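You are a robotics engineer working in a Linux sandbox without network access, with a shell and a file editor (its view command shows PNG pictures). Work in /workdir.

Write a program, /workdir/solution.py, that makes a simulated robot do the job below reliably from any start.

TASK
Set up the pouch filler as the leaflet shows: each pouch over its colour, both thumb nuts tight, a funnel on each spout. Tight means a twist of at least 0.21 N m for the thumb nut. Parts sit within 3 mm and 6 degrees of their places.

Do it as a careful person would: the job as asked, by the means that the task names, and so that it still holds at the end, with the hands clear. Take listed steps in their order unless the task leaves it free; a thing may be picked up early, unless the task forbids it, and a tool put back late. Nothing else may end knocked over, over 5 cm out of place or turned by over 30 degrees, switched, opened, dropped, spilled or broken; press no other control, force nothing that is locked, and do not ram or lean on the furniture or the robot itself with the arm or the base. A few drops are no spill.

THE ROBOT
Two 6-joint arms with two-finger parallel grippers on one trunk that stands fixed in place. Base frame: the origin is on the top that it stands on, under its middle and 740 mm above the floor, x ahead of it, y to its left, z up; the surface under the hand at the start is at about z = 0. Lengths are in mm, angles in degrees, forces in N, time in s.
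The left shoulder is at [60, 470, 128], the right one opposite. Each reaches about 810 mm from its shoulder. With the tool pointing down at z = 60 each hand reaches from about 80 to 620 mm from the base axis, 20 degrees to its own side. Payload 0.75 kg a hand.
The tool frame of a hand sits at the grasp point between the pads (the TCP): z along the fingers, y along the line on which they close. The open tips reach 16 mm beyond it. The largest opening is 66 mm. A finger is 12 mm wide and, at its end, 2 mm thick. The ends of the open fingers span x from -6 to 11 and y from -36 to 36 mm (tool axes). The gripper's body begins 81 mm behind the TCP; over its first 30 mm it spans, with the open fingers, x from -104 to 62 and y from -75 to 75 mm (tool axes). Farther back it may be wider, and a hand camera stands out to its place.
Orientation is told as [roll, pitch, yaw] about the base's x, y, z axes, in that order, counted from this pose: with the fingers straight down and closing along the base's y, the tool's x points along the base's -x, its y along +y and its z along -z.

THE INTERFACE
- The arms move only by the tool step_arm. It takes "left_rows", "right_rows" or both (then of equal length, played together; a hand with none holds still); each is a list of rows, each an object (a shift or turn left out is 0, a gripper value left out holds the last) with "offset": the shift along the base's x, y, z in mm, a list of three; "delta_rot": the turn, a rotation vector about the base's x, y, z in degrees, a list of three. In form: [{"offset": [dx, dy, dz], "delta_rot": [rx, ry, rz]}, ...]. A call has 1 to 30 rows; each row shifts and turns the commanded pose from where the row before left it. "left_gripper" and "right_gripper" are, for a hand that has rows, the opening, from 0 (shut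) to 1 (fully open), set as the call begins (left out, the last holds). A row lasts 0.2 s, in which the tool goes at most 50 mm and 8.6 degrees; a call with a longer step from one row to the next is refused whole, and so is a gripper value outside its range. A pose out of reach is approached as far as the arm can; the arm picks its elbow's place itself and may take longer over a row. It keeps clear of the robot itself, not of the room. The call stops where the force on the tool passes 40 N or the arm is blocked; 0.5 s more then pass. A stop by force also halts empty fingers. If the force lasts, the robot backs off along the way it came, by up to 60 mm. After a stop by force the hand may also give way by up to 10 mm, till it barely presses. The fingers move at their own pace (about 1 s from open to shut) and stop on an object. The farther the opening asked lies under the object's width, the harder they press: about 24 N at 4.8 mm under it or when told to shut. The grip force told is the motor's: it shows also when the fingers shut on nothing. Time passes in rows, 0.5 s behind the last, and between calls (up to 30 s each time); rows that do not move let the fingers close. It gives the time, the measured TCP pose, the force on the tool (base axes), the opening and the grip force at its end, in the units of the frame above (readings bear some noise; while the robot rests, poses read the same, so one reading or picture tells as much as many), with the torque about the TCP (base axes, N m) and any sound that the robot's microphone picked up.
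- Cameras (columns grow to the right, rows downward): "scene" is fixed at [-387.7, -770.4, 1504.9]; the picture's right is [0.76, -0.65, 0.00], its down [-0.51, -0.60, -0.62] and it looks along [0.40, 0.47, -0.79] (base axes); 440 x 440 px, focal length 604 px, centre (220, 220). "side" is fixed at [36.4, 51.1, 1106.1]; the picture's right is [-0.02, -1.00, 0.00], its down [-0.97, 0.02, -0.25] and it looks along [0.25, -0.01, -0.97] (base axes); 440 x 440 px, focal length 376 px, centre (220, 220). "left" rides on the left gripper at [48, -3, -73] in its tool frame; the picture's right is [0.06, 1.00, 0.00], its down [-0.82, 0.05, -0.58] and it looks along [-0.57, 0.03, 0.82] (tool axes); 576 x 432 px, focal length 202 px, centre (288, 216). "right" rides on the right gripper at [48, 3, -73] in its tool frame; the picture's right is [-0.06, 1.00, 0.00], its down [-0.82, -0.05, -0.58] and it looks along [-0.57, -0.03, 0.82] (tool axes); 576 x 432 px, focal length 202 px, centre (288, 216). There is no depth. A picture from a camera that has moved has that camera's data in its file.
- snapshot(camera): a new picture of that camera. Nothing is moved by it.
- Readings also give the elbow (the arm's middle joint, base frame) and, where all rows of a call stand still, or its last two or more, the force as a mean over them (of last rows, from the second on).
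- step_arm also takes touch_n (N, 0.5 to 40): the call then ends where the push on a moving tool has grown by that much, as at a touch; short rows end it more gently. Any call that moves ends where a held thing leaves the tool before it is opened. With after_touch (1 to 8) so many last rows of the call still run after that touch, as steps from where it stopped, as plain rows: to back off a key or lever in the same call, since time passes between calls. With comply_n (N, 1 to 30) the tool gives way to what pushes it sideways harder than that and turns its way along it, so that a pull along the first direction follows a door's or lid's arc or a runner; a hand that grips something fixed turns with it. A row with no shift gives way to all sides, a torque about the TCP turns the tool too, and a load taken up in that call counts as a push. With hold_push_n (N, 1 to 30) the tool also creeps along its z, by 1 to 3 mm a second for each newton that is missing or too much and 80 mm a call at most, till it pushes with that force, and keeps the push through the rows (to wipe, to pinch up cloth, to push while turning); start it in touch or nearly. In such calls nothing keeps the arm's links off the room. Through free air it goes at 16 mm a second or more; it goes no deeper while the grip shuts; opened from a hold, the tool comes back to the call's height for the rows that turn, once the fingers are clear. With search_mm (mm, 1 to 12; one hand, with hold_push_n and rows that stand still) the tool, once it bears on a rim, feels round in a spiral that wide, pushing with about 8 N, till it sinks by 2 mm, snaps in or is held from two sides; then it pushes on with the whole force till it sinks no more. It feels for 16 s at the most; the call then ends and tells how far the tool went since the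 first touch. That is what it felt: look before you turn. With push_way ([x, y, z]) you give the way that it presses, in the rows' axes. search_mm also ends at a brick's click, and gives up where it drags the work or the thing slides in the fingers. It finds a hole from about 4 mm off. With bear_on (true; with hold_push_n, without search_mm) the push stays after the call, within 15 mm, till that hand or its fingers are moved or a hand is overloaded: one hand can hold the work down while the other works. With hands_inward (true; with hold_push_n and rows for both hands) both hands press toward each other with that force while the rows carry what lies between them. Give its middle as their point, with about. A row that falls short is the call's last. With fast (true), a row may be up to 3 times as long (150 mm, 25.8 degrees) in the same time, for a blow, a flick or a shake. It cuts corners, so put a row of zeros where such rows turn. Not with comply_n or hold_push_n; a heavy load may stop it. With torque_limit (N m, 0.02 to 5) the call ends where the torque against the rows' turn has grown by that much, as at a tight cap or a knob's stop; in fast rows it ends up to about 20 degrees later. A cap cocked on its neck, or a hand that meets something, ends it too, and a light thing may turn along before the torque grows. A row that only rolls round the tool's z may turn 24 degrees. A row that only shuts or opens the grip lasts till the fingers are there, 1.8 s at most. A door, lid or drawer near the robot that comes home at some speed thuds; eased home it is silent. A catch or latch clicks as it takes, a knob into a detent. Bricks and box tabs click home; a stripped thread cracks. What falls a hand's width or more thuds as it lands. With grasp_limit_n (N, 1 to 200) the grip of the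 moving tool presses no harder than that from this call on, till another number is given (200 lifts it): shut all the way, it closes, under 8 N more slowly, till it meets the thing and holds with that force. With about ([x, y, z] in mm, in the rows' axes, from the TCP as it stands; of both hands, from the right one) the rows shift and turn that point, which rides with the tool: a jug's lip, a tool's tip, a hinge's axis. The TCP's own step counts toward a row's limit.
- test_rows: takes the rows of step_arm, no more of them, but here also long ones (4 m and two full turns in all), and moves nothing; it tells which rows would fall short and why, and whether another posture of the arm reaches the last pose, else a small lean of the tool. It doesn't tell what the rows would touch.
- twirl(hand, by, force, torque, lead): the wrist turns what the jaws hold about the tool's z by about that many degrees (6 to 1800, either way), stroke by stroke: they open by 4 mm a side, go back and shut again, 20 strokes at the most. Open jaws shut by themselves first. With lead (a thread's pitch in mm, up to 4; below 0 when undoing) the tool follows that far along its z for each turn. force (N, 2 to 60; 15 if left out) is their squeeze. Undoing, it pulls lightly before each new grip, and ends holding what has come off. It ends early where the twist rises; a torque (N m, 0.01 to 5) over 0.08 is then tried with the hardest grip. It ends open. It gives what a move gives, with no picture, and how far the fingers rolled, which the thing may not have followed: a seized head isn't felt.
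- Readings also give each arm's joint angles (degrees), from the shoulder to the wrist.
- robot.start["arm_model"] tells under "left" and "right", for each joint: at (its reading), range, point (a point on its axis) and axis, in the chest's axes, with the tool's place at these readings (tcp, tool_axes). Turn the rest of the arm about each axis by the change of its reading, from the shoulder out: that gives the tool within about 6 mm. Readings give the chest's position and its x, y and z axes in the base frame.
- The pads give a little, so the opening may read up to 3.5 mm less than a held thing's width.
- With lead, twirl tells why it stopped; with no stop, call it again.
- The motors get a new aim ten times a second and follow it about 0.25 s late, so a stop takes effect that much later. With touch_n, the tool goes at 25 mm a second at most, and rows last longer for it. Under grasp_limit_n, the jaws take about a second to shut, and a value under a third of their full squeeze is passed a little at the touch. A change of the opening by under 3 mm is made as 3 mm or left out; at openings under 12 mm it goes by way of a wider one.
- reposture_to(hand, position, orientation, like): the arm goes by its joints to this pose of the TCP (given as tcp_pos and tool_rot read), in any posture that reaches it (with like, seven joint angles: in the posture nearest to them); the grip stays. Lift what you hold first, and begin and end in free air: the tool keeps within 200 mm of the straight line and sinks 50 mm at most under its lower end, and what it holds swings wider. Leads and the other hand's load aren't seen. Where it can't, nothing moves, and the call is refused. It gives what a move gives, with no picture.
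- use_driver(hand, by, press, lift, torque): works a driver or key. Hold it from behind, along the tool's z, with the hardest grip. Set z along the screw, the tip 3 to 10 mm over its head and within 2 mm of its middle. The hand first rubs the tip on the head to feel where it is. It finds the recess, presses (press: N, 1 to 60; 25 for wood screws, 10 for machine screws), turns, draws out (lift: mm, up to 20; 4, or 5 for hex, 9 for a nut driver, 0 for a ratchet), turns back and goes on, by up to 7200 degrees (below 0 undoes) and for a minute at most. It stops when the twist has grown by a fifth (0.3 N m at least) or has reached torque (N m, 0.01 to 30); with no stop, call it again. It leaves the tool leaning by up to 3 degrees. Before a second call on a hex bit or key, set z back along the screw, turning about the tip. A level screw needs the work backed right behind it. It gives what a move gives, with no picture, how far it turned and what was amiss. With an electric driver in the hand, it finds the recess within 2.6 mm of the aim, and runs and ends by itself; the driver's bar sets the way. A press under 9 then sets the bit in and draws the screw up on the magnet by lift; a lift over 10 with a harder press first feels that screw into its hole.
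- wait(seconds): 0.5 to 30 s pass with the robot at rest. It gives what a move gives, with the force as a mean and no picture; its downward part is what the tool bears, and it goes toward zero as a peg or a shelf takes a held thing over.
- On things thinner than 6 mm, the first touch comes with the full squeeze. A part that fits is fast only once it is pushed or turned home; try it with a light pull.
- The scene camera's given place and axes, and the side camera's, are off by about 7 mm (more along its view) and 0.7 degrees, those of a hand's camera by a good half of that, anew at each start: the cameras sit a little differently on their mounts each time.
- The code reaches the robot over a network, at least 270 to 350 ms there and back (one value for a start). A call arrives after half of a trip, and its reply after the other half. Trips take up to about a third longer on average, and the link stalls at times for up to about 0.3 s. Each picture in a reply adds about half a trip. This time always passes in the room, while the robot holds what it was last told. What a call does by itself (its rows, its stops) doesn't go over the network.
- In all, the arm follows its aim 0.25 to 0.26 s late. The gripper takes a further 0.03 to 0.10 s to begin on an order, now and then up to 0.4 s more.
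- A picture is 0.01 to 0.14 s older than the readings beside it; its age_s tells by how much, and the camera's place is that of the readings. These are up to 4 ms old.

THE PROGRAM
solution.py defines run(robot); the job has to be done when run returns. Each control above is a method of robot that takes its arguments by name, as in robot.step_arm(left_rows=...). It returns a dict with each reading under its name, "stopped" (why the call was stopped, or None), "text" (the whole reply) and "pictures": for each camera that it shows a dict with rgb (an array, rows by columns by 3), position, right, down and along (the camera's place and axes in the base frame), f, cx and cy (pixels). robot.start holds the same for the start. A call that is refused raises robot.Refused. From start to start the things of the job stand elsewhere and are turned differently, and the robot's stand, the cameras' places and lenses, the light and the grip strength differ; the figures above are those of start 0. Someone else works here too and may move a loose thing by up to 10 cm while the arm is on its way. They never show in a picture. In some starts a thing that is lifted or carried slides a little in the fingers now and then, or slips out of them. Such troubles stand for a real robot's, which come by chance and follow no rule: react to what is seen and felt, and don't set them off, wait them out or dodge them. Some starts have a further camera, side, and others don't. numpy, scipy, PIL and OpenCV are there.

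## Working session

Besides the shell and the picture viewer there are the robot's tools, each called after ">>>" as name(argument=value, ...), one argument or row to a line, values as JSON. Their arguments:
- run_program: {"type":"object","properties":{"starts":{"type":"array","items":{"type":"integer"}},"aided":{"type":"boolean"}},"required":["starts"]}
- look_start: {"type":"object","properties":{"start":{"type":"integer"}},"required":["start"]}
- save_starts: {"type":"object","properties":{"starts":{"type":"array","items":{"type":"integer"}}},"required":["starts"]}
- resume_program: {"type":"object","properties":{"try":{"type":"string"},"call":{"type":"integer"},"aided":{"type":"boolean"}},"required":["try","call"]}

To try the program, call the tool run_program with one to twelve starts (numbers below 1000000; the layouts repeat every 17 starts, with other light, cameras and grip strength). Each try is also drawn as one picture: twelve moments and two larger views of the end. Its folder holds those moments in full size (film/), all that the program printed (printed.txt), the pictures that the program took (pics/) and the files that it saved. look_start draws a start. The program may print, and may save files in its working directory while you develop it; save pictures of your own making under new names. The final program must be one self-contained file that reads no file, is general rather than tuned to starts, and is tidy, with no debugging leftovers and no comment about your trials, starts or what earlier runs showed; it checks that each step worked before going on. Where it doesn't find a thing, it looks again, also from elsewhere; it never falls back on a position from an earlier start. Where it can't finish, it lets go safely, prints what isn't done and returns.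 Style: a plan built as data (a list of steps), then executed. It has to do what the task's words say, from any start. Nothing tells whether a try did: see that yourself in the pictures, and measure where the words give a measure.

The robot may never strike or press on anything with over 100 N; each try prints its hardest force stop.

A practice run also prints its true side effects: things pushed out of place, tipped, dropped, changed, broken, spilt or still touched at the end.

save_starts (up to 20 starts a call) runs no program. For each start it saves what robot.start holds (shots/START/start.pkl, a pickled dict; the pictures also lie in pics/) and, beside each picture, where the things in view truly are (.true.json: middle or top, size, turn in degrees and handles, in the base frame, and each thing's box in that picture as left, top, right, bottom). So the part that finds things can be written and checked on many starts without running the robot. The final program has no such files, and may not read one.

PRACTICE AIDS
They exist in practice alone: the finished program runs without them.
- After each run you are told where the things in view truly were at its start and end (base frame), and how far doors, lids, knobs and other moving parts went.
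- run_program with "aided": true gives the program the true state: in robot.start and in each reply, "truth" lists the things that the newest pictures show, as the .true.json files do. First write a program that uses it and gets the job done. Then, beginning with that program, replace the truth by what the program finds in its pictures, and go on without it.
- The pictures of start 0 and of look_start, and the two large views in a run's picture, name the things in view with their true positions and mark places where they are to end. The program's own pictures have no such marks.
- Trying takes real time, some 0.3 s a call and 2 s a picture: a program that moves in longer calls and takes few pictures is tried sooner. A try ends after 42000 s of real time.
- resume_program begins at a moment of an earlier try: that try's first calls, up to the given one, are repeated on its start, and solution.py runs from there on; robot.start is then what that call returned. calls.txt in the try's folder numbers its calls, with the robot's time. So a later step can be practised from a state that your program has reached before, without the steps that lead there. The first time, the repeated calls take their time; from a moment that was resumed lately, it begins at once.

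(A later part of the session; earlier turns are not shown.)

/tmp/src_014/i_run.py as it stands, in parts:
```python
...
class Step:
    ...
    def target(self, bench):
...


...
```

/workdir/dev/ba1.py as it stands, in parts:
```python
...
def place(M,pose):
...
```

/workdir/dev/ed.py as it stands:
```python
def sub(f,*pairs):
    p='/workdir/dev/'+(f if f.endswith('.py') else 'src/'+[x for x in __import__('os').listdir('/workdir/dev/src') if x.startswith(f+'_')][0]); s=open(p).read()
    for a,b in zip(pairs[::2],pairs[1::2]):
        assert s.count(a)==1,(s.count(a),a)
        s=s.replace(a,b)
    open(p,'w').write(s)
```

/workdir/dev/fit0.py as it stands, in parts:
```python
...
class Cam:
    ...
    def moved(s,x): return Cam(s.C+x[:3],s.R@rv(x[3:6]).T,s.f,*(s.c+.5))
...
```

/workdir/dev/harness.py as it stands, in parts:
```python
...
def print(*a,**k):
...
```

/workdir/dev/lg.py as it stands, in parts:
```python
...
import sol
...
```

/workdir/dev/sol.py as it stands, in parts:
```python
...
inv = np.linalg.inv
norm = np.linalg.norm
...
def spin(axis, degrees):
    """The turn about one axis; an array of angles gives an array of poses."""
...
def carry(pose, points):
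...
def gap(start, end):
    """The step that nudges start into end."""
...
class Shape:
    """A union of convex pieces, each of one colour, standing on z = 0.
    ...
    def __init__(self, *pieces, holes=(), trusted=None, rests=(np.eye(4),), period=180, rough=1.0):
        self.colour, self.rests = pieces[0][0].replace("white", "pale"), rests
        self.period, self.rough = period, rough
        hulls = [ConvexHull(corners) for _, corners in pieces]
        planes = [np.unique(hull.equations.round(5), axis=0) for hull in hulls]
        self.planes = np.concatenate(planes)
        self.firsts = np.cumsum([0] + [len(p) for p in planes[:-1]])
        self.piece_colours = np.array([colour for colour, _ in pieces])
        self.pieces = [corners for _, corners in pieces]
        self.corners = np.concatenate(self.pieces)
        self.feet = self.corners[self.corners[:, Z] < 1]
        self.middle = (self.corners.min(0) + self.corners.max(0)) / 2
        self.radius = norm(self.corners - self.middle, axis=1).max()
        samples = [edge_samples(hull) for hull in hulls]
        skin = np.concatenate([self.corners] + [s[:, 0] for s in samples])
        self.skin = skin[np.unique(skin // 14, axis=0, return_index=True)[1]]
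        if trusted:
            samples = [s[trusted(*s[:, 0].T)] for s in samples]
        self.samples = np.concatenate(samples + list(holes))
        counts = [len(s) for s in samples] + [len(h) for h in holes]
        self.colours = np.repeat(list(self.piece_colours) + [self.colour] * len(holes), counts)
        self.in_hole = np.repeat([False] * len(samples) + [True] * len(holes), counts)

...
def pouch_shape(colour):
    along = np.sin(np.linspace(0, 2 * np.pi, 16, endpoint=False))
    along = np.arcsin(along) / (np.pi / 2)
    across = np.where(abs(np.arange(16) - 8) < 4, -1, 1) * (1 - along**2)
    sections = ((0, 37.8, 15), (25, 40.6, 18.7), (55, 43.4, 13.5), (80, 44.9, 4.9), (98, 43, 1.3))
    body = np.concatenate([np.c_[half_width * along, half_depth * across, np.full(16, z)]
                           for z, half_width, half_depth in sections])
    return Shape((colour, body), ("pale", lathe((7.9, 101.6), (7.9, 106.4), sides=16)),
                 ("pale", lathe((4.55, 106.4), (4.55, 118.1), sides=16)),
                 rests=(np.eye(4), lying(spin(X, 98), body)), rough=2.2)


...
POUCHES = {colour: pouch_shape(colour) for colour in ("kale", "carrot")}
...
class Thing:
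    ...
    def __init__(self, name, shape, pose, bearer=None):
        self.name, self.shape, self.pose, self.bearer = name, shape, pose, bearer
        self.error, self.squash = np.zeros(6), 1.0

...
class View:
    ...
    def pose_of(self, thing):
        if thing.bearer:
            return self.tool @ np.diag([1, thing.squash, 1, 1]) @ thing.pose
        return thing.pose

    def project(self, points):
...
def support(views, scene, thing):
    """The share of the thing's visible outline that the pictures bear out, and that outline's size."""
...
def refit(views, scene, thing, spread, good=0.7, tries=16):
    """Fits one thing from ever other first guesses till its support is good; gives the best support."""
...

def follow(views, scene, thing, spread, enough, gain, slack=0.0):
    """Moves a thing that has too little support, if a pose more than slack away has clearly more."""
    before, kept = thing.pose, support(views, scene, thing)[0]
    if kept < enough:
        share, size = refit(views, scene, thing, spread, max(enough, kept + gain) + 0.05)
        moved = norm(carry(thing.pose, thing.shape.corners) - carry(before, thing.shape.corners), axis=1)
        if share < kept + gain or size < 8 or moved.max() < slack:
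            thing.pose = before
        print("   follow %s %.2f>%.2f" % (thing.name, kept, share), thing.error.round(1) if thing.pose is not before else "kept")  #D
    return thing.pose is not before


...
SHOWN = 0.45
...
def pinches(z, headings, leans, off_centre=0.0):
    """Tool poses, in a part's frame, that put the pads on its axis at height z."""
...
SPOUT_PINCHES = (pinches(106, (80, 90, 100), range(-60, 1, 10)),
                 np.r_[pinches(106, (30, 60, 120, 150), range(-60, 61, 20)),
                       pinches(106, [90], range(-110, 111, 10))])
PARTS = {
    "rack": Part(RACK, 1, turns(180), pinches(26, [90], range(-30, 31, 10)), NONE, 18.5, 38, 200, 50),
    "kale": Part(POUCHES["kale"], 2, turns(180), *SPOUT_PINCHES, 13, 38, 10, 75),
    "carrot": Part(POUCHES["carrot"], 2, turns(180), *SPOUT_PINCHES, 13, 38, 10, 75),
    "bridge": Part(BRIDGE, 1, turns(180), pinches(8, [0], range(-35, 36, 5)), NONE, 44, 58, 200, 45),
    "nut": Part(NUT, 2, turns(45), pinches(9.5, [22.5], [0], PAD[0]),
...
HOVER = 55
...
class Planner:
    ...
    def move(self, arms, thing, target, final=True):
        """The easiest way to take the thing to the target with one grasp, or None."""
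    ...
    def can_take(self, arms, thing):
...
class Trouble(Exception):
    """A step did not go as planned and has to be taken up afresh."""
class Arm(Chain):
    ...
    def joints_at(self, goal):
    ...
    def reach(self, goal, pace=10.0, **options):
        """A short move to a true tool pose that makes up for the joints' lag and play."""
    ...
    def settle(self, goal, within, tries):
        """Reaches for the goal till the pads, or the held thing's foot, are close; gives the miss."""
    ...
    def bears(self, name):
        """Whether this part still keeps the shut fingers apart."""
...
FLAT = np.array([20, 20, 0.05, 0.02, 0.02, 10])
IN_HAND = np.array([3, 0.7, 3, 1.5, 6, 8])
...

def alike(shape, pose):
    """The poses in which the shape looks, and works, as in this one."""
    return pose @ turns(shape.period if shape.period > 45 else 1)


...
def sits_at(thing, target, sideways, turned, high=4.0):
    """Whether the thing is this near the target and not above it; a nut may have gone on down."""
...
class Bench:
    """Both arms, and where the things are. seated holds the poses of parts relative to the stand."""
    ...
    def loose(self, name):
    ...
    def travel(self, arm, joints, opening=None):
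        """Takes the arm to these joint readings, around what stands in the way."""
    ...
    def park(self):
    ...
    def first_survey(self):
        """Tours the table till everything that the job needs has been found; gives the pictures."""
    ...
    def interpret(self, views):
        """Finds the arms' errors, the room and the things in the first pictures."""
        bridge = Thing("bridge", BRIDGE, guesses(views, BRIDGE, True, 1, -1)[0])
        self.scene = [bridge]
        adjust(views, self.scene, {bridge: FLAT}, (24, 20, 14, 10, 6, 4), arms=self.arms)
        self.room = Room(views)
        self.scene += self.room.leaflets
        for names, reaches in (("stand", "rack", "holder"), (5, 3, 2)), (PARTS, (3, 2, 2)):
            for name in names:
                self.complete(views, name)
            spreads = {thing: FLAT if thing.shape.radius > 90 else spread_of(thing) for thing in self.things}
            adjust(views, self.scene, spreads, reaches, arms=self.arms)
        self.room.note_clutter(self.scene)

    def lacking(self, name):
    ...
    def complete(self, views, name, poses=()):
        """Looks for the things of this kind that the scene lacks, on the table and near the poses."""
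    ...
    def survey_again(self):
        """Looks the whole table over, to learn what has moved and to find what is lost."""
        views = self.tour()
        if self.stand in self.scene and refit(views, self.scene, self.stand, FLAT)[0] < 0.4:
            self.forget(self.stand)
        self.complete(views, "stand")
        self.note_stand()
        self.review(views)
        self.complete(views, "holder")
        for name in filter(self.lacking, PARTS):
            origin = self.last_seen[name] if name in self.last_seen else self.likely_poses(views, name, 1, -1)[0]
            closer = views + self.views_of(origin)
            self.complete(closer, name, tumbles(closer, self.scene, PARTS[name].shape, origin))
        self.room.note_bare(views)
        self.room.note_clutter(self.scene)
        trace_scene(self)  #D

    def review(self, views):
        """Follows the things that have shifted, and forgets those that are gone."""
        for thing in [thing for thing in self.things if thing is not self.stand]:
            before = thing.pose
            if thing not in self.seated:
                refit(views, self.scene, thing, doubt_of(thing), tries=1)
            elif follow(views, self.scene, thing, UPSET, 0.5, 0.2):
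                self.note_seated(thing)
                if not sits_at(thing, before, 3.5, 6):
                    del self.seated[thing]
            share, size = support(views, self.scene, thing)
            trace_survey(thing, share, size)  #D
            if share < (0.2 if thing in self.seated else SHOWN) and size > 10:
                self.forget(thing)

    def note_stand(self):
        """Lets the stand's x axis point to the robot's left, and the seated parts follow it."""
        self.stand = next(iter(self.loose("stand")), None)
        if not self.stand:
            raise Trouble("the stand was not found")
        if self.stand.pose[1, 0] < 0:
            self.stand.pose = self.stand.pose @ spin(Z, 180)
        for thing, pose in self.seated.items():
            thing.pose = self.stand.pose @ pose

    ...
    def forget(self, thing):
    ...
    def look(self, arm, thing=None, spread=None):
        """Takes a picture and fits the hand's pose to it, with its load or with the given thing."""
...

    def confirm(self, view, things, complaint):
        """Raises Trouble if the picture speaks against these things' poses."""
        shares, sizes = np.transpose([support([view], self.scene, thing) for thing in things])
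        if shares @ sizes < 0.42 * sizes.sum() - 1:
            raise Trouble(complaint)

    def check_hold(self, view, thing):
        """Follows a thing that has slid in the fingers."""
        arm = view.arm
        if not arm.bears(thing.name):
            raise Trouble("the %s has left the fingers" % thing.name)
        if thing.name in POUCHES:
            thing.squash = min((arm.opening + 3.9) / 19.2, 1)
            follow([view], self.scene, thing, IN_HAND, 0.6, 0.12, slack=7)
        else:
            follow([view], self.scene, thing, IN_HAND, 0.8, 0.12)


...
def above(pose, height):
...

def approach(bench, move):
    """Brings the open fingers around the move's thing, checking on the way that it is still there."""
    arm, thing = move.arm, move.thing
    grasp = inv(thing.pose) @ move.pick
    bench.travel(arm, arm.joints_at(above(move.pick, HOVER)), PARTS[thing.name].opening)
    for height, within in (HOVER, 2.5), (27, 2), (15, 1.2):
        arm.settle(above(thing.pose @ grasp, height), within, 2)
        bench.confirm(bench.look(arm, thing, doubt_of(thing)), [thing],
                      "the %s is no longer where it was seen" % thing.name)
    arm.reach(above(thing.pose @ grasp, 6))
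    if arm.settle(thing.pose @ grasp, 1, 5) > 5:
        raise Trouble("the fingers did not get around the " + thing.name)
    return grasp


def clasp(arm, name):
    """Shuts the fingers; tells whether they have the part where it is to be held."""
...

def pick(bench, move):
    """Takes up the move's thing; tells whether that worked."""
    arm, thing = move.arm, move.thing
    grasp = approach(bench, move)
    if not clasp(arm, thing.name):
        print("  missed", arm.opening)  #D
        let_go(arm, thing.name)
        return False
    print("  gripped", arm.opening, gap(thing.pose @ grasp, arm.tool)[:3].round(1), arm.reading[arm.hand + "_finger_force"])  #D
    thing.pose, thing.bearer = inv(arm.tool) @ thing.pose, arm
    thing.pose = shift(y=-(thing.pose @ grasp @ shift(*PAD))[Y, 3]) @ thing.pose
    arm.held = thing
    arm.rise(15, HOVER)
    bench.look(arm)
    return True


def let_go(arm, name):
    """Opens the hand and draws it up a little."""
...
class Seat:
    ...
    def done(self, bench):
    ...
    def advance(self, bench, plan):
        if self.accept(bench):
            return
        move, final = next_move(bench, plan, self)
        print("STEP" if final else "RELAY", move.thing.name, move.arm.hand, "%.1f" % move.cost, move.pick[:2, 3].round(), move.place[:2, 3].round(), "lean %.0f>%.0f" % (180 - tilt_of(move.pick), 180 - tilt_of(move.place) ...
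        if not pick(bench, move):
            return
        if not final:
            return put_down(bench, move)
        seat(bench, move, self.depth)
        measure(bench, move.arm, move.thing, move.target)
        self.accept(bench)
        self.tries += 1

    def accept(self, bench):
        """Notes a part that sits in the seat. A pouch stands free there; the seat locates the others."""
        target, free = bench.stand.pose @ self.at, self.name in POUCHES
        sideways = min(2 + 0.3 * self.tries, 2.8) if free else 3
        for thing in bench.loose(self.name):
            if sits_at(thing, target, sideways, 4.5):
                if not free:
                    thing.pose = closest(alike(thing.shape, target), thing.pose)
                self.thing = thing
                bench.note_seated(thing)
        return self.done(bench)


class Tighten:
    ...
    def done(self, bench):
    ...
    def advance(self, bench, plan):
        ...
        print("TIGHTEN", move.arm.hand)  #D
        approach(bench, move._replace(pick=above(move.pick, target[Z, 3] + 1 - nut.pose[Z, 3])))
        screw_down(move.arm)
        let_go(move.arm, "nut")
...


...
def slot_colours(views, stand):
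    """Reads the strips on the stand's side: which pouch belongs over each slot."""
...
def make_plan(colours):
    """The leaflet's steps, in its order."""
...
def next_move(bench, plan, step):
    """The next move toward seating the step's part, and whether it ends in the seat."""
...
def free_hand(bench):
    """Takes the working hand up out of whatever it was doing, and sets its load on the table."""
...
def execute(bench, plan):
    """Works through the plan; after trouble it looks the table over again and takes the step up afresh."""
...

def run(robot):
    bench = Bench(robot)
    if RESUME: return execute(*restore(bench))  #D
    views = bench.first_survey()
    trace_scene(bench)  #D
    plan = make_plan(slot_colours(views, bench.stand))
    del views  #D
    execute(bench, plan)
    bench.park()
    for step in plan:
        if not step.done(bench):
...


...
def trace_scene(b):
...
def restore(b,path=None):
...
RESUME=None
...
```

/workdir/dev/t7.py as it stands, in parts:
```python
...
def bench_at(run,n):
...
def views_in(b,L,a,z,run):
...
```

```bash
cd /workdir/dev; cp -r src /tmp/src_019; python - <<'E'
from ed import sub
sub('b',
'''                           for z, half_width, half_depth in sections])
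    return Shape(''','''                           for z, half_width, half_depth in sections])
    body = carry(spin(Z, -0.8), body)
    return Shape(''',
'''        self.error, self.squash = np.zeros(6), 1.0''','''        self.error = np.zeros(6)''',
'''        self.radius = norm(self.corners - self.middle, axis=1).max()
''','''        self.radius = norm(self.corners - self.middle, axis=1).max()
        self.long = self.radius > 100
''')
sub('c',
'''        if thing.bearer:
            return self.tool @ np.diag([1, thing.squash, 1, 1]) @ thing.pose
        return thing.pose
''','''        return self.tool @ thing.pose if thing.bearer else thing.pose
''',
'''def follow(views, scene, thing, spread, enough, gain, slack=0.0):
    """Moves a thing that has too little support, if a pose more than slack away has clearly more."""''',
'''def follow(views, scene, thing, spread, enough, gain):
    """Moves a thing that has too little support, if another pose has clearly more; tells whether."""''',
'''        moved = norm(carry(thing.pose, thing.shape.corners) - carry(before, thing.shape.corners), axis=1)
        if share < kept + gain or size < 8 or moved.max() < slack:''','''        if share < kept + gain or size < 8:''')
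sub('e',
'''                 np.r_[pinches(106, (30, 60, 120, 150), range(-60, 61, 20)),
                       pinches(106, [90], range(-110, 111, 10))])''',
'''                 pinches(106, range(0, 180, 15), range(-110, 111, 10)))''')
sub('g',
'''FLAT if thing.shape.radius > 90 else''','''FLAT if thing.shape.long else''',
'''            if share < (0.2 if thing in self.seated else SHOWN) and size > 10:''',
'''            if share < (0.2 if thing in self.seated else least_support(thing)) and size > 10:''',
'''def alike(shape, pose):''','''def least_support(thing):
    """What the pictures have to bear out; a long thing keeps half its outline when it slides along."""
    return 0.63 if thing.shape.long else 0.42


def alike(shape, pose):''',
'''    def confirm(self, view, things, complaint):
        """Raises Trouble if the picture speaks against these things' poses."""
        shares, sizes = np.transpose([support([view], self.scene, thing) for thing in things])
        if shares @ sizes < 0.42 * sizes.sum() - 1:''','''    def confirm(self, view, things, complaint, least=0.42):
        """Raises Trouble if the picture speaks against these things' poses."""
        shares, sizes = np.transpose([support([view], self.scene, thing) for thing in things])
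        if shares @ sizes < least * sizes.sum() - 1:''',
'''        """Follows a thing that has slid in the fingers."""
        arm = view.arm
        if not arm.bears(thing.name):
            raise Trouble("the %s has left the fingers" % thing.name)
        if thing.name in POUCHES:
            thing.squash = min((arm.opening + 3.9) / 19.2, 1)
            follow([view], self.scene, thing, IN_HAND, 0.6, 0.12, slack=7)
        else:
''','''        """Follows a thing that has slid in the fingers; a held pouch's outline is too vague for that."""
        if not view.arm.bears(thing.name):
            raise Trouble("the %s has left the fingers" % thing.name)
        if thing.name not in POUCHES:
''',
'''refit(views, self.scene, self.stand, FLAT)[0] < 0.4:
            self.forget(self.stand)
        self.complete(views, "stand")''','''refit(views, self.scene, self.stand, FLAT)[0] < 0.6:
            self.forget(self.stand)
        self.complete(views, "stand", [self.stand.pose])''',
'''        self.stand = next(iter(self.loose("stand")), None)
        if not self.stand:
            raise Trouble("the stand was not found")
''','''        if self.lacking("stand"):
            raise Trouble("the stand was not found")
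        self.stand, = self.loose("stand")
''')
sub('h',
'''                      "the %s is no longer where it was seen" % thing.name)
    arm.reach(above(thing.pose @ grasp, 6))
    if arm.settle(thing.pose @ grasp, 1, 5) > 5:''','''                      "the %s is no longer where it was seen" % thing.name, least_support(thing))
    arm.reach(above(thing.pose @ grasp, 6))
    if arm.settle(thing.pose @ grasp, 1.25, 5) > 5:''',
'''    """Takes up the move's thing; tells whether that worked."""
    arm, thing = move.arm, move.thing
    grasp = approach(bench, move)
    if not clasp(arm, thing.name):
        print("  missed", arm.opening)  #D
        let_go(arm, thing.name)
        return False
''','''    """Takes up the move's thing."""
    arm, thing = move.arm, move.thing
    grasp = inv(thing.pose) @ move.pick
    for _ in range(2):
        approach(bench, arm, thing, grasp)
        if clasp(arm, thing.name) and gap(thing.pose @ grasp, arm.tool)[Z] < 3.5:
            break
        print("  missed", arm.opening, gap(thing.pose @ grasp, arm.tool)[:3].round(1))  #D
        let_go(arm, thing.name)
    else:
        raise Trouble("the fingers missed the " + thing.name)
''',
'''    bench.look(arm)
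    return True
''','''    bench.look(arm)
''',
'''def approach(bench, move):
    """Brings the open fingers around the move's thing, checking on the way that it is still there."""
    arm, thing = move.arm, move.thing
    grasp = inv(thing.pose) @ move.pick
    bench.travel(arm, arm.joints_at(above(move.pick, HOVER)), PARTS[thing.name].opening)
''','''def approach(bench, arm, thing, grasp):
    """Brings the open fingers to a pose in the thing's frame, checking on the way that it is still there."""
    bench.travel(arm, arm.joints_at(above(thing.pose @ grasp, HOVER)), PARTS[thing.name].opening)
''',
'''        raise Trouble("the fingers did not get around the " + thing.name)
    return grasp
''','''        raise Trouble("the fingers did not get around the " + thing.name)
''')
sub('i',
'''        if not pick(bench, move):
            return
        if not final:''','''        pick(bench, move)
        if not final:''',
'''        sideways = min(2 + 0.3 * self.tries, 2.8) if free else 3
        for thing in bench.loose(self.name):
            if sits_at(thing, target, sideways, 4.5):''','''        limits = np.array([2, 3.5]) * min(1 + 0.13 * self.tries, 1.4) if free else (3, 4.5)
        for thing in bench.loose(self.name):
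            if sits_at(thing, target, *limits):''',
'''        approach(bench, move._replace(pick=above(move.pick, target[Z, 3] + 1 - nut.pose[Z, 3])))
''','''        approach(bench, move.arm, nut, inv(nut.pose) @ above(move.pick, target[Z, 3] + 1 - nut.pose[Z, 3]))
''',
'''def run(robot):
    bench = Bench(robot)
    if RESUME: return execute(*restore(bench))  #D
    views = bench.first_survey()
    trace_scene(bench)  #D
    plan = make_plan(slot_colours(views, bench.stand))
    del views  #D
    execute(bench, plan)
    bench.park()
''','''def clear_hands(bench):
    """Leaves the hands empty and away from the work."""
    for _ in range(3):
        try:
            free_hand(bench)
            bench.park()
            break
        except Trouble as trouble:
            print("Trouble in clearing the hands:", trouble)


def read_job(bench):
    """Surveys the table and makes the plan for the colours that the stand is marked with."""
    views = bench.first_survey()
    trace_scene(bench)  #D
    return make_plan(slot_colours(views, bench.stand))


def run(robot):
    bench = Bench(robot)
    if RESUME: return execute(*restore(bench))  #D
    try:
        plan = read_job(bench)
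    except Trouble as trouble:
        print("Not done: the whole job, since", trouble)
        return
    execute(bench, plan)
    clear_hands(bench)
''')
E
cat > t11.py <<'E'
from t7 import *
b,L=bench_at('019_start27',377)
t=b.loose('kale')[0]; p=b.planner
t0=time.time(); print(p.can_take(b.arms,t),time.time()-t0)
b2,plan=restore(b,'/workdir/runs/019_start27/cp377.pkl')
step=next(s for s in plan if not s.done(b)); t0=time.time()
m,f=next_move(b,plan,step); print(m.cost,m.arm.hand,f,m.pick.round(2),m.place.round(2),m.target.round(2),time.time()-t0)
b,L=bench_at('019_start26',83); V=views_in(b,L,90,141,'019_start26'); print(len(V))
print([(t['name'],t['centre']) for t in L[139][2]['truth'] if 'rack' in t['name']])
b.review(V); print(b.lacking('rack'),b.room.side,b.room.back)
b.complete(V,'rack'); r=b.loose('rack')[0]; print(r.middle,support(V,b.scene,r),support(V,b.scene,b.stand))
b,plan=b,make_plan(['carrot','carrot','kale','kale'])
m,f=next_move(b,plan,plan[0]); print(m.thing.name,m.cost,m.arm.hand,f,m.pick.round(2))
E
python t11.py
```

```text
True 0.02994513511657715
1.3550603079730046 left False [[ -0.88   0.47   0.03 393.35]
 [  0.46   0.86  -0.21   7.09]
 [ -0.13  -0.18  -0.98 114.42]
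 [  0.     0.     0.     1.  ]] [[  0.45   0.43  -0.78 159.89]
 [  0.22  -0.9   -0.37  15.78]
 [ -0.87   0.    -0.5  115.44]
 [  0.     0.     0.     1.  ]] [[ -0.33   0.94   0.   152.  ]
 [ -0.94  -0.33   0.    12.  ]
 [  0.     0.     1.     0.  ]
 [  0.     0.     0.     1.  ]] 1.026587724685669
24
[('pouch rack', [274.0, 561.0, 20.0])]
  survey rack [270. 453.  21.] 0.48/417
  survey funnel [103. 282.  28.] 0.56/252
1 712.0 756.0
[264.5  564.97  21.09] (np.float64(0.9466153628372656), np.float64(270.99173119723724)) (np.float64(0.9630258626298689), np.float64(974.6127334407768))
rack 0.9216129757514804 left True [[ -1.    -0.05  -0.   268.29]
 [ -0.05   1.    -0.   565.15]
 [  0.    -0.    -1.    39.24]
 [  0.     0.     0.     1.  ]]
```

>>> run_program(
  starts=[34,35,36,37,38,39,40,41,42],
  aided=true,
)

```text
start 34: the program ran to its end; ended at 1735 s after 904 calls; force stops 0; side effects: none; picture: runs/020_start34/film.png
truly, at the start (base frame, mm): filling stand middle [368.0, 49.0, 71.0], turned -89.0 degrees; pouch rack middle [294.0, 376.0, 20.0], turned -96.0 degrees; blue bridge middle [245.0, 27.0, 5.0], turned -89.0 degrees; empty kale pouch middle [123.0, 65.0, 60.0], turned 15.0 degrees; small funnel middle [459.0, 458.0, 28.0], turned 87.0 degrees; empty kale pouch middle [454.0, -312.0, 60.0], turned -89.0 degrees; small funnel middle [671.0, 289.0, 28.0], turned -48.0 degrees; empty carrot pouch middle [150.0, -306.0, 60.0], turned 144.0 degrees; small funnel middle [146.0, 266.0, 28.0], turned -176.0 degrees; empty carrot pouch middle [335.0, -225.0, 60.0], turned -176.0 degrees; small funnel middle [618.0, 440.0, 28.0], turned -162.0 degrees; thumb nut middle [171.0, 170.0, 10.0], turned -46.0 degrees; thumb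 nut middle [477.0, 207.0, 10.0], turned 76.0 degrees; leaflet middle [611.0, 10.0, 133.0], turned -90.0 degrees; funnel holder middle [448.0, 345.0, 7.0], turned -90.0 degrees; pusher middle [398.0, -405.0, 39.0], turned -90.0 degrees
truly, at the end (base frame, mm): filling stand middle [368.0, 49.0, 71.0], turned -89.0 degrees; pouch rack middle [369.0, 48.0, 28.0], turned 91.0 degrees; blue bridge middle [179.0, -60.0, 5.0], turned 51.0 degrees; empty kale pouch middle [365.0, 135.0, 72.0], turned 2.0 degrees; small funnel middle [459.0, 458.0, 28.0], turned 87.0 degrees; empty kale pouch middle [369.0, 77.0, 72.0], turned 5.0 degrees; small funnel middle [671.0, 289.0, 28.0], turned -48.0 degrees; empty carrot pouch middle [371.0, -38.0, 72.0], turned -178.0 degrees; small funnel middle [146.0, 266.0, 28.0], turned -176.0 degrees; empty carrot pouch middle [372.0, 21.0, 72.0], turned -176.0 degrees; small funnel middle [618.0, 440.0, 28.0], turned -162.0 degrees; thumb nut middle [171.0, 170.0, 10.0], turned -46.0 degrees; thumb nut middle [220.0, -85.0, 10.0], turned 32.0 degrees; auger middle [288.0, -410.0, 49.0], turned -90.0 degrees; pusher middle [398.0, -405.0, 39.0], turned -90.0 degrees; wiper cage middle [283.0, -525.0, 36.0], turned -90.0 degrees
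192: Trouble in seating the rack at +0 mm along the stand: stopped in row 10 (left hand): the held thing left the tool; the commanded pose is now the measured one
277: Trouble in seating the rack at +0 mm along the stand: stopped in row 10 (left hand): the held thing left the tool; the commanded pose is now the measured one
607: Trouble in seating the bridge at +0 mm along the stand: stopped in row 5 (left hand): the held thing left the tool; the commanded pose is now the measured one
680: Trouble in seating the bridge at +0 mm along the stand: no way to take the bridge was found
733: Trouble in seating the bridge at +0 mm along the stand: no way to take the bridge was found
788: Trouble in seating the bridge at +0 mm along the stand: no way to take the bridge was found
843: Trouble in seating the bridge at +0 mm along the stand: no way to take the bridge was found
904: Not done: seating the bridge at +0 mm along the stand
904: Not done: seating the nut at +150 mm along the stand
904: Not done: tightening the nut at +150 mm along the stand
904: Not done: seating the nut at -150 mm along the stand
904: Not done: tightening the nut at -150 mm along the stand
904: Not done: seating the funnel at -86 mm along the stand
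904: Not done: seating the funnel at -28 mm along the stand
904: Not done: seating the funnel at +28 mm along the stand
904: Not done: seating the funnel at +86 mm along the stand
904: Not done: checking the finished filler
904: VERDICT r1.4 b248.5y-40 p1.6 f357.2 p1.6y4 f361.9 p2.1 f283.4 p3.5y3 f413.5 n235.1 n199.0 cpu 119

start 35: the program ran to its end; ended at 1473 s after 812 calls; force stops 0; side effects: none; picture: runs/020_start35/film.png
truly, at the start (base frame, mm): filling stand middle [357.0, -5.0, 71.0], turned -90.0 degrees; pouch rack middle [297.0, 315.0, 20.0], turned -92.0 degrees; blue bridge middle [206.0, -5.0, 5.0], turned -79.0 degrees; empty kale pouch middle [259.0, -309.0, 60.0], turned -158.0 degrees; small funnel middle [445.0, 446.0, 28.0], turned 30.0 degrees; empty kale pouch middle [470.0, -381.0, 60.0], turned 15.0 degrees; small funnel middle [482.0, 288.0, 33.0], turned -93.0 degrees; empty carrot pouch middle [365.0, -354.0, 60.0], turned 109.0 degrees; small funnel middle [167.0, 259.0, 28.0], turned -150.0 degrees; empty carrot pouch middle [469.0, -183.0, 60.0], turned 93.0 degrees; small funnel middle [607.0, 242.0, 28.0], turned 135.0 degrees; thumb nut middle [467.0, -68.0, 10.0], turned 38.0 degrees; thumb nut middle [482.0, 69.0, 10.0], turned -58.0 degrees; funnel holder middle [438.0, 248.0, 7.0], turned -93.0 degrees; auger middle [288.0, -460.0, 49.0], turned -90.0 degrees; pusher middle [398.0, -455.0, 39.0], turned -90.0 degrees
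truly, at the end (base frame, mm): filling stand middle [357.0, -5.0, 71.0], turned -90.0 degrees; pouch rack middle [358.0, -5.0, 28.0], turned -90.0 degrees; blue bridge middle [358.0, -5.0, 124.0], turned -90.0 degrees; empty kale pouch middle [358.0, 24.0, 72.0], turned 179.0 degrees; small funnel middle [358.0, -34.0, 148.0], turned 0.0 degrees; empty kale pouch middle [358.0, 81.0, 72.0], turned -179.0 degrees; small funnel middle [358.0, 23.0, 148.0], turned 131.0 degrees; empty carrot pouch middle [359.0, -90.0, 72.0], turned -178.0 degrees; small funnel middle [358.0, -91.0, 148.0], turned 125.0 degrees; empty carrot pouch middle [358.0, -35.0, 72.0], turned -179.0 degrees; small funnel middle [358.0, 80.0, 148.0], turned 124.0 degrees; thumb nut middle [358.0, -155.0, 139.0], turned 112.0 degrees; thumb nut middle [358.0, 145.0, 139.0], turned -162.0 degrees; auger middle [288.0, -460.0, 49.0], turned -90.0 degrees; pusher middle [398.0, -455.0, 39.0], turned -90.0 degrees; beaker middle [488.0, -465.0, 50.0], turned -90.0 degrees
812: VERDICT r1.0 b1.0 p1.1 f1.1 p1.1 f1.1 p2.1y2 f1.1 p1.8 f1.1 n1.0 n1.0 cpu 49

start 36: the program ran to its end; ended at 2182 s after 1155 calls; force stops 0; side effects: none; picture: runs/020_start36/film.png
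truly, at the start (base frame, mm): filling stand middle [369.0, -7.0, 71.0], turned -88.0 degrees; pouch rack middle [283.0, 312.0, 20.0], turned -84.0 degrees; blue bridge middle [256.0, -24.0, 5.0], turned -92.0 degrees; empty kale pouch middle [122.0, -85.0, 60.0], turned 122.0 degrees; small funnel middle [168.0, 194.0, 28.0], turned -93.0 degrees; empty kale pouch middle [235.0, -330.0, 60.0], turned -133.0 degrees; small funnel middle [420.0, 425.0, 28.0], turned -38.0 degrees; empty carrot pouch middle [411.0, -323.0, 60.0], turned 55.0 degrees; small funnel middle [377.0, 198.0, 21.0], turned 155.0 degrees; empty carrot pouch middle [453.0, -232.0, 60.0], turned -175.0 degrees; small funnel middle [493.0, 155.0, 28.0], turned 53.0 degrees; thumb nut middle [108.0, 16.0, 10.0], turned -15.0 degrees; thumb nut middle [486.0, -20.0, 10.0], turned 127.0 degrees; funnel holder middle [461.0, 292.0, 7.0], turned -94.0 degrees; leaflet middle [642.0, -5.0, 133.0], turned -90.0 degrees; pusher middle [398.0, -455.0, 39.0], turned -90.0 degrees
truly, at the end (base frame, mm): filling stand middle [369.0, -7.0, 71.0], turned -88.0 degrees; pouch rack middle [370.0, -8.0, 28.0], turned -88.0 degrees; blue bridge middle [369.0, -6.0, 124.0], turned 92.0 degrees; empty kale pouch middle [366.0, 79.0, 72.0], turned -180.0 degrees; small funnel middle [372.0, -92.0, 148.0], turned -104.0 degrees; empty kale pouch middle [368.0, 22.0, 72.0], turned -179.0 degrees; small funnel middle [368.0, 22.0, 148.0], turned -163.0 degrees; empty carrot pouch middle [371.0, -93.0, 72.0], turned 3.0 degrees; small funnel middle [367.0, 79.0, 148.0], turned -133.0 degrees; empty carrot pouch middle [370.0, -35.0, 72.0], turned -179.0 degrees; small funnel middle [371.0, -35.0, 148.0], turned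 102.0 degrees; thumb nut middle [374.0, -157.0, 139.0], turned 21.0 degrees; thumb nut middle [365.0, 143.0, 139.0], turned 33.0 degrees; auger middle [288.0, -460.0, 49.0], turned -90.0 degrees; pusher middle [398.0, -455.0, 39.0], turned -90.0 degrees; beaker middle [488.0, -465.0, 50.0], turned -90.0 degrees
72: Trouble in seating the rack at +0 mm along the stand: stopped in row 8 (right hand): the held thing left the tool; the commanded pose is now the measured one
171: Trouble in seating the rack at +0 mm along the stand: stopped in row 7 (right hand): the held thing left the tool; the commanded pose is now the measured one
414: Trouble in seating the kale at +28 mm along the stand: the stand is no longer where it was seen
1155: VERDICT r1.4 b1.0t180 p0.6y-2 f0.4 p0.5 f0.5 p1.1 f1.1 p0.5 f1.1 n0.3 n1.2 cpu 120

start 37: the program ran to its end; ended at 1899 s after 890 calls; force stops 0; side effects: none; picture: runs/020_start37/film.png
truly, at the start (base frame, mm): filling stand middle [353.0, -15.0, 71.0], turned -90.0 degrees; pouch rack middle [232.0, 346.0, 20.0], turned 60.0 degrees; blue bridge middle [242.0, -5.0, 5.0], turned -90.0 degrees; empty kale pouch middle [149.0, -266.0, 60.0], turned -13.0 degrees; small funnel middle [380.0, 434.0, 28.0], turned 95.0 degrees; empty kale pouch middle [452.0, -287.0, 60.0], turned 97.0 degrees; small funnel middle [524.0, 395.0, 28.0], turned -95.0 degrees; empty carrot pouch middle [297.0, -310.0, 60.0], turned -97.0 degrees; small funnel middle [388.0, 220.0, 33.0], turned -92.0 degrees; empty carrot pouch middle [464.0, -94.0, 60.0], turned -93.0 degrees; small funnel middle [474.0, 122.0, 28.0], turned -65.0 degrees; thumb nut middle [499.0, 50.0, 10.0], turned 49.0 degrees; thumb nut middle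 [141.0, -85.0, 10.0], turned 157.0 degrees; funnel holder middle [431.0, 260.0, 7.0], turned -92.0 degrees; auger middle [288.0, -460.0, 49.0], turned -90.0 degrees; pusher middle [398.0, -455.0, 39.0], turned -90.0 degrees
truly, at the end (base frame, mm): filling stand middle [353.0, -15.0, 71.0], turned -90.0 degrees; pouch rack middle [353.0, -15.0, 28.0], turned -90.0 degrees; blue bridge middle [187.0, 3.0, 5.0], turned -91.0 degrees; empty kale pouch middle [228.0, 220.0, 15.0], turned 124.0 degrees; small funnel middle [380.0, 434.0, 28.0], turned 95.0 degrees; empty kale pouch middle [356.0, 70.0, 72.0], turned 180.0 degrees; small funnel middle [524.0, 395.0, 28.0], turned -95.0 degrees; empty carrot pouch middle [297.0, -310.0, 60.0], turned -97.0 degrees; small funnel middle [388.0, 220.0, 33.0], turned -92.0 degrees; empty carrot pouch middle [464.0, -94.0, 60.0], turned -93.0 degrees; small funnel middle [474.0, 122.0, 28.0], turned -65.0 degrees; thumb nut middle [499.0, 50.0, 10.0], turned 49.0 degrees; thumb nut middle [141.0, -85.0, 10.0], turned 157.0 degrees; auger middle [288.0, -460.0, 49.0], turned -90.0 degrees; pusher middle [398.0, -455.0, 39.0], turned -90.0 degrees; beaker middle [488.0, -465.0, 50.0], turned -90.0 degrees
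254: Trouble in seating the kale at +86 mm along the stand: the stand is no longer where it was seen
336: Trouble in seating the kale at +86 mm along the stand: the kale is no longer where it was seen
517: Trouble in seating the kale at +28 mm along the stand: the kale did not go into its seat
630: Trouble in seating the kale at +86 mm along the stand: the kale is no longer where it was seen
785: Trouble in seating the kale at +86 mm along the stand: the kale did not go into its seat
803: Trouble in seating the kale at +86 mm along the stand: the kale did not stay where it was set down
890: Not done: seating the kale at +86 mm along the stand
890: Not done: seating the kale at +28 mm along the stand
890: Not done: seating the carrot at -28 mm along the stand
890: Not done: seating the carrot at -86 mm along the stand
890: Not done: seating the bridge at +0 mm along the stand
890: Not done: seating the nut at +150 mm along the stand
890: Not done: tightening the nut at +150 mm along the stand
890: Not done: seating the nut at -150 mm along the stand
890: Not done: tightening the nut at -150 mm along the stand
890: Not done: seating the funnel at -86 mm along the stand
890: Not done: seating the funnel at -28 mm along the stand
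890: Not done: seating the funnel at +28 mm along the stand
890: Not done: seating the funnel at +86 mm along the stand
890: Not done: checking the finished filler
890: VERDICT r0.0 b205.0 p203.0y-56t99 f383.7 p3.0t2 f385.9 p217.2y83 f191.8 p111.8y87 f178.0 n212.6 n260.7 cpu 208

start 38: the program ran to its end; ended at 2033 s after 1063 calls; force stops 0; side effects: none; picture: runs/020_start38/film.png
truly, at the start (base frame, mm): filling stand middle [357.0, -5.0, 71.0], turned -90.0 degrees; pouch rack middle [133.0, 301.0, 20.0], turned -160.0 degrees; blue bridge middle [240.0, -5.0, 5.0], turned -90.0 degrees; empty kale pouch middle [187.0, -331.0, 60.0], turned -79.0 degrees; small funnel middle [482.0, 198.0, 28.0], turned 79.0 degrees; empty kale pouch middle [346.0, -321.0, 60.0], turned -21.0 degrees; small funnel middle [329.0, 235.0, 28.0], turned -176.0 degrees; empty carrot pouch middle [126.0, -40.0, 60.0], turned -150.0 degrees; small funnel middle [413.0, 278.0, 33.0], turned -90.0 degrees; empty carrot pouch middle [485.0, -140.0, 60.0], turned 5.0 degrees; small funnel middle [592.0, 273.0, 28.0], turned 163.0 degrees; thumb nut middle [443.0, -305.0, 10.0], turned 118.0 degrees; thumb nut middle [439.0, -218.0, 10.0], turned 60.0 degrees; pusher middle [398.0, -455.0, 39.0], turned -90.0 degrees; beaker middle [488.0, -465.0, 50.0], turned -90.0 degrees; auger middle [288.0, -460.0, 49.0], turned -90.0 degrees
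truly, at the end (base frame, mm): filling stand middle [357.0, -5.0, 71.0], turned -90.0 degrees; pouch rack middle [358.0, -5.0, 28.0], turned 90.0 degrees; blue bridge middle [358.0, -5.0, 124.0], turned -90.0 degrees; empty kale pouch middle [357.0, 22.0, 72.0], turned 177.0 degrees; small funnel middle [357.0, -33.0, 148.0], turned 110.0 degrees; empty kale pouch middle [358.0, 80.0, 72.0], turned 1.0 degrees; small funnel middle [358.0, 80.0, 148.0], turned -167.0 degrees; empty carrot pouch middle [358.0, -90.0, 72.0], turned -3.0 degrees; small funnel middle [358.0, -91.0, 148.0], turned -73.0 degrees; empty carrot pouch middle [358.0, -33.0, 72.0], turned 1.0 degrees; small funnel middle [358.0, 23.0, 148.0], turned 123.0 degrees; thumb nut middle [358.0, -155.0, 139.0], turned -155.0 degrees; thumb nut middle [358.0, 145.0, 139.0], turned 20.0 degrees; auger middle [288.0, -460.0, 49.0], turned -90.0 degrees; pusher middle [398.0, -455.0, 39.0], turned -90.0 degrees; beaker middle [488.0, -465.0, 50.0], turned -90.0 degrees
539: Trouble in seating the nut at -150 mm along the stand: the nut is no longer where it was seen
816: Trouble in seating the funnel at +28 mm along the stand: stopped in row 6 (left hand): the held thing left the tool; the commanded pose is now the measured one
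1063: VERDICT r1.0 b1.0 p1.5y-3 f0.5 p1.1 f1.1 p1.1y-3 f1.1 p1.1 f1.1 n1.0 n1.0 cpu 97

start 39: the program ran to its end; ended at 1811 s after 990 calls; force stops 0; side effects: none; picture: runs/020_start39/film.png
truly, at the start (base frame, mm): filling stand middle [351.0, 10.0, 71.0], turned -91.0 degrees; pouch rack middle [282.0, 389.0, 20.0], turned -89.0 degrees; blue bridge middle [218.0, -38.0, 5.0], turned -92.0 degrees; empty kale pouch middle [398.0, -283.0, 60.0], turned -127.0 degrees; small funnel middle [615.0, 355.0, 28.0], turned 132.0 degrees; empty kale pouch middle [271.0, -354.0, 60.0], turned -42.0 degrees; small funnel middle [622.0, 256.0, 28.0], turned -19.0 degrees; empty carrot pouch middle [488.0, -173.0, 60.0], turned -67.0 degrees; small funnel middle [82.0, 117.0, 28.0], turned -114.0 degrees; empty carrot pouch middle [499.0, -314.0, 60.0], turned 85.0 degrees; small funnel middle [466.0, 388.0, 28.0], turned 84.0 degrees; thumb nut middle [506.0, 136.0, 10.0], turned -144.0 degrees; thumb nut middle [480.0, -15.0, 10.0], turned -117.0 degrees; funnel holder middle [445.0, 302.0, 7.0], turned -88.0 degrees; leaflet middle [652.0, -9.0, 133.0], turned -90.0 degrees; auger middle [288.0, -460.0, 49.0], turned -90.0 degrees
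truly, at the end (base frame, mm): filling stand middle [351.0, 10.0, 71.0], turned -91.0 degrees; pouch rack middle [351.0, 10.0, 28.0], turned -91.0 degrees; blue bridge middle [352.0, 9.0, 124.0], turned -91.0 degrees; empty kale pouch middle [353.0, 95.0, 72.0], turned -1.0 degrees; small funnel middle [352.0, -20.0, 148.0], turned 77.0 degrees; empty kale pouch middle [352.0, 38.0, 72.0], turned 1.0 degrees; small funnel middle [354.0, 95.0, 148.0], turned -42.0 degrees; empty carrot pouch middle [350.0, -76.0, 72.0], turned 3.0 degrees; small funnel middle [350.0, -77.0, 148.0], turned -142.0 degrees; empty carrot pouch middle [351.0, -19.0, 72.0], turned 0.0 degrees; small funnel middle [352.0, 38.0, 148.0], turned -134.0 degrees; thumb nut middle [354.0, 160.0, 139.0], turned 164.0 degrees; thumb nut middle [348.0, -140.0, 139.0], turned -122.0 degrees; auger middle [288.0, -460.0, 49.0], turned -90.0 degrees; pusher middle [398.0, -455.0, 39.0], turned -90.0 degrees; beaker middle [488.0, -465.0, 50.0], turned -90.0 degrees
328: Trouble in seating the carrot at -86 mm along the stand: stopped in row 5 (right hand): the held thing left the tool; the commanded pose is now the measured one
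990: VERDICT r0.0 b1.4 p0.7 f2.1 p0.7y2 f1.6 p0.7y4 f1.6 p0.7 f0.7 n0.4 n0.4 cpu 74

start 40: the program ran to its end; ended at 1416 s after 780 calls; force stops 0; side effects: none; picture: runs/020_start40/film.png
truly, at the start (base frame, mm): filling stand middle [359.0, 12.0, 71.0], turned -93.0 degrees; pouch rack middle [309.0, 373.0, 20.0], turned -90.0 degrees; blue bridge middle [235.0, 46.0, 5.0], turned -92.0 degrees; empty kale pouch middle [188.0, -231.0, 60.0], turned 58.0 degrees; small funnel middle [80.0, 214.0, 28.0], turned 125.0 degrees; empty kale pouch middle [460.0, -364.0, 60.0], turned 61.0 degrees; small funnel middle [418.0, 489.0, 28.0], turned -136.0 degrees; empty carrot pouch middle [422.0, -251.0, 60.0], turned 89.0 degrees; small funnel middle [531.0, 444.0, 28.0], turned -174.0 degrees; empty carrot pouch middle [313.0, -229.0, 60.0], turned -140.0 degrees; small funnel middle [602.0, 255.0, 28.0], turned -41.0 degrees; thumb nut middle [468.0, 169.0, 10.0], turned -174.0 degrees; thumb nut middle [471.0, -158.0, 10.0], turned -177.0 degrees; funnel holder middle [448.0, 295.0, 7.0], turned -90.0 degrees; pusher middle [398.0, -455.0, 39.0], turned -90.0 degrees; auger middle [288.0, -460.0, 49.0], turned -90.0 degrees
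truly, at the end (base frame, mm): filling stand middle [359.0, 12.0, 71.0], turned -93.0 degrees; pouch rack middle [359.0, 12.0, 28.0], turned 87.0 degrees; blue bridge middle [359.0, 12.0, 124.0], turned -93.0 degrees; empty kale pouch middle [363.0, 98.0, 72.0], turned 177.0 degrees; small funnel middle [354.0, -72.0, 148.0], turned -119.0 degrees; empty kale pouch middle [361.0, 41.0, 72.0], turned -2.0 degrees; small funnel middle [360.0, 41.0, 148.0], turned 138.0 degrees; empty carrot pouch middle [355.0, -72.0, 72.0], turned -3.0 degrees; small funnel middle [358.0, -16.0, 148.0], turned -17.0 degrees; empty carrot pouch middle [358.0, -16.0, 72.0], turned 179.0 degrees; small funnel middle [363.0, 98.0, 148.0], turned -55.0 degrees; thumb nut middle [367.0, 162.0, 139.0], turned 75.0 degrees; thumb nut middle [352.0, -138.0, 139.0], turned -118.0 degrees; pusher middle [398.0, -455.0, 39.0], turned -90.0 degrees; auger middle [288.0, -460.0, 49.0], turned -90.0 degrees; beaker middle [488.0, -465.0, 50.0], turned -90.0 degrees
780: VERDICT r0.0 b0.0 p0.8 f1.5 p0.7 f0.7 p1.5 f0.7 p0.7y2 f0.8 n0.3 n0.9 cpu 39

start 41: the program ran to its end; ended at 1447 s after 756 calls; force stops 0; side effects: none; picture: runs/020_start41/film.png
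truly, at the start (base frame, mm): filling stand middle [357.0, -5.0, 71.0], turned -90.0 degrees; pouch rack middle [300.0, 328.0, 20.0], turned -95.0 degrees; blue bridge middle [200.0, 23.0, 5.0], turned -109.0 degrees; empty kale pouch middle [465.0, -243.0, 60.0], turned -59.0 degrees; small funnel middle [472.0, 161.0, 28.0], turned 12.0 degrees; empty kale pouch middle [311.0, -312.0, 60.0], turned -8.0 degrees; small funnel middle [582.0, 378.0, 28.0], turned -72.0 degrees; empty carrot pouch middle [334.0, -382.0, 60.0], turned 173.0 degrees; small funnel middle [107.0, 244.0, 28.0], turned 56.0 degrees; empty carrot pouch middle [139.0, -246.0, 60.0], turned 97.0 degrees; small funnel middle [454.0, 437.0, 28.0], turned -85.0 degrees; thumb nut middle [474.0, 73.0, 10.0], turned 165.0 degrees; thumb nut middle [432.0, -337.0, 10.0], turned -40.0 degrees; funnel holder middle [448.0, 295.0, 7.0], turned -90.0 degrees; leaflet middle [642.0, -5.0, 133.0], turned -90.0 degrees; auger middle [288.0, -460.0, 49.0], turned -90.0 degrees
truly, at the end (base frame, mm): filling stand middle [357.0, -5.0, 71.0], turned -90.0 degrees; pouch rack middle [358.0, -6.0, 28.0], turned 90.0 degrees; blue bridge middle [358.0, -5.0, 124.0], turned 90.0 degrees; empty kale pouch middle [358.0, 81.0, 72.0], turned 4.0 degrees; small funnel middle [358.0, 23.0, 148.0], turned 69.0 degrees; empty kale pouch middle [359.0, 22.0, 72.0], turned 180.0 degrees; small funnel middle [358.0, 80.0, 148.0], turned 152.0 degrees; empty carrot pouch middle [358.0, -35.0, 72.0], turned -179.0 degrees; small funnel middle [358.0, -91.0, 148.0], turned 149.0 degrees; empty carrot pouch middle [358.0, -91.0, 72.0], turned -178.0 degrees; small funnel middle [358.0, -33.0, 148.0], turned 147.0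 degrees; thumb nut middle [358.0, 145.0, 139.0], turned 64.0 degrees; thumb nut middle [358.0, -155.0, 139.0], turned -161.0 degrees; auger middle [288.0, -460.0, 49.0], turned -90.0 degrees; pusher middle [398.0, -455.0, 39.0], turned -90.0 degrees; beaker middle [488.0, -465.0, 50.0], turned -90.0 degrees
756: VERDICT r1.4 b1.0 p1.1y4 f1.1 p2.5 f1.1 p1.8 f1.1 p1.1y2 f1.1 n1.0 n1.0 cpu 44

start 42: the program ran to its end; ended at 1491 s after 804 calls; force stops 0; side effects: none; picture: runs/020_start42/film.png
truly, at the start (base frame, mm): filling stand middle [302.0, 16.0, 71.0], turned -89.0 degrees; pouch rack middle [236.0, 445.0, 20.0], turned -85.0 degrees; blue bridge middle [190.0, -5.0, 5.0], turned -90.0 degrees; empty kale pouch middle [305.0, -257.0, 60.0], turned -172.0 degrees; small funnel middle [544.0, 256.0, 28.0], turned 94.0 degrees; empty kale pouch middle [383.0, -363.0, 60.0], turned 92.0 degrees; small funnel middle [545.0, 340.0, 28.0], turned -95.0 degrees; empty carrot pouch middle [276.0, -349.0, 60.0], turned 12.0 degrees; small funnel middle [310.0, 262.0, 28.0], turned -89.0 degrees; empty carrot pouch middle [424.0, -197.0, 60.0], turned 124.0 degrees; small funnel middle [392.0, 497.0, 28.0], turned -42.0 degrees; thumb nut middle [119.0, -71.0, 10.0], turned 145.0 degrees; thumb nut middle [421.0, 151.0, 10.0], turned 46.0 degrees; funnel holder middle [398.0, 295.0, 7.0], turned -90.0 degrees; leaflet middle [585.0, -14.0, 133.0], turned -88.0 degrees; pusher middle [348.0, -455.0, 39.0], turned -90.0 degrees
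truly, at the end (base frame, mm): filling stand middle [302.0, 16.0, 71.0], turned -89.0 degrees; pouch rack middle [302.0, 16.0, 28.0], turned 91.0 degrees; blue bridge middle [302.0, 17.0, 124.0], turned -89.0 degrees; empty kale pouch middle [301.0, 101.0, 72.0], turned -176.0 degrees; small funnel middle [301.0, 45.0, 148.0], turned 96.0 degrees; empty kale pouch middle [302.0, 46.0, 72.0], turned -179.0 degrees; small funnel middle [302.0, -12.0, 148.0], turned 82.0 degrees; empty carrot pouch middle [302.0, -70.0, 72.0], turned 0.0 degrees; small funnel middle [301.0, 102.0, 148.0], turned -134.0 degrees; empty carrot pouch middle [302.0, -11.0, 72.0], turned -180.0 degrees; small funnel middle [302.0, -69.0, 148.0], turned -134.0 degrees; thumb nut middle [301.0, 166.0, 139.0], turned 168.0 degrees; thumb nut middle [304.0, -134.0, 139.0], turned -12.0 degrees; pusher middle [348.0, -455.0, 39.0], turned -90.0 degrees; auger middle [238.0, -460.0, 49.0], turned -90.0 degrees; beaker middle [438.0, -465.0, 50.0], turned -90.0 degrees
804: VERDICT r0.0 b1.0 p0.7y3 f0.7 p1.6 f0.7 p1.6 f0.7 p1.6 f1.6 n1.6 n0.6 cpu 43
```

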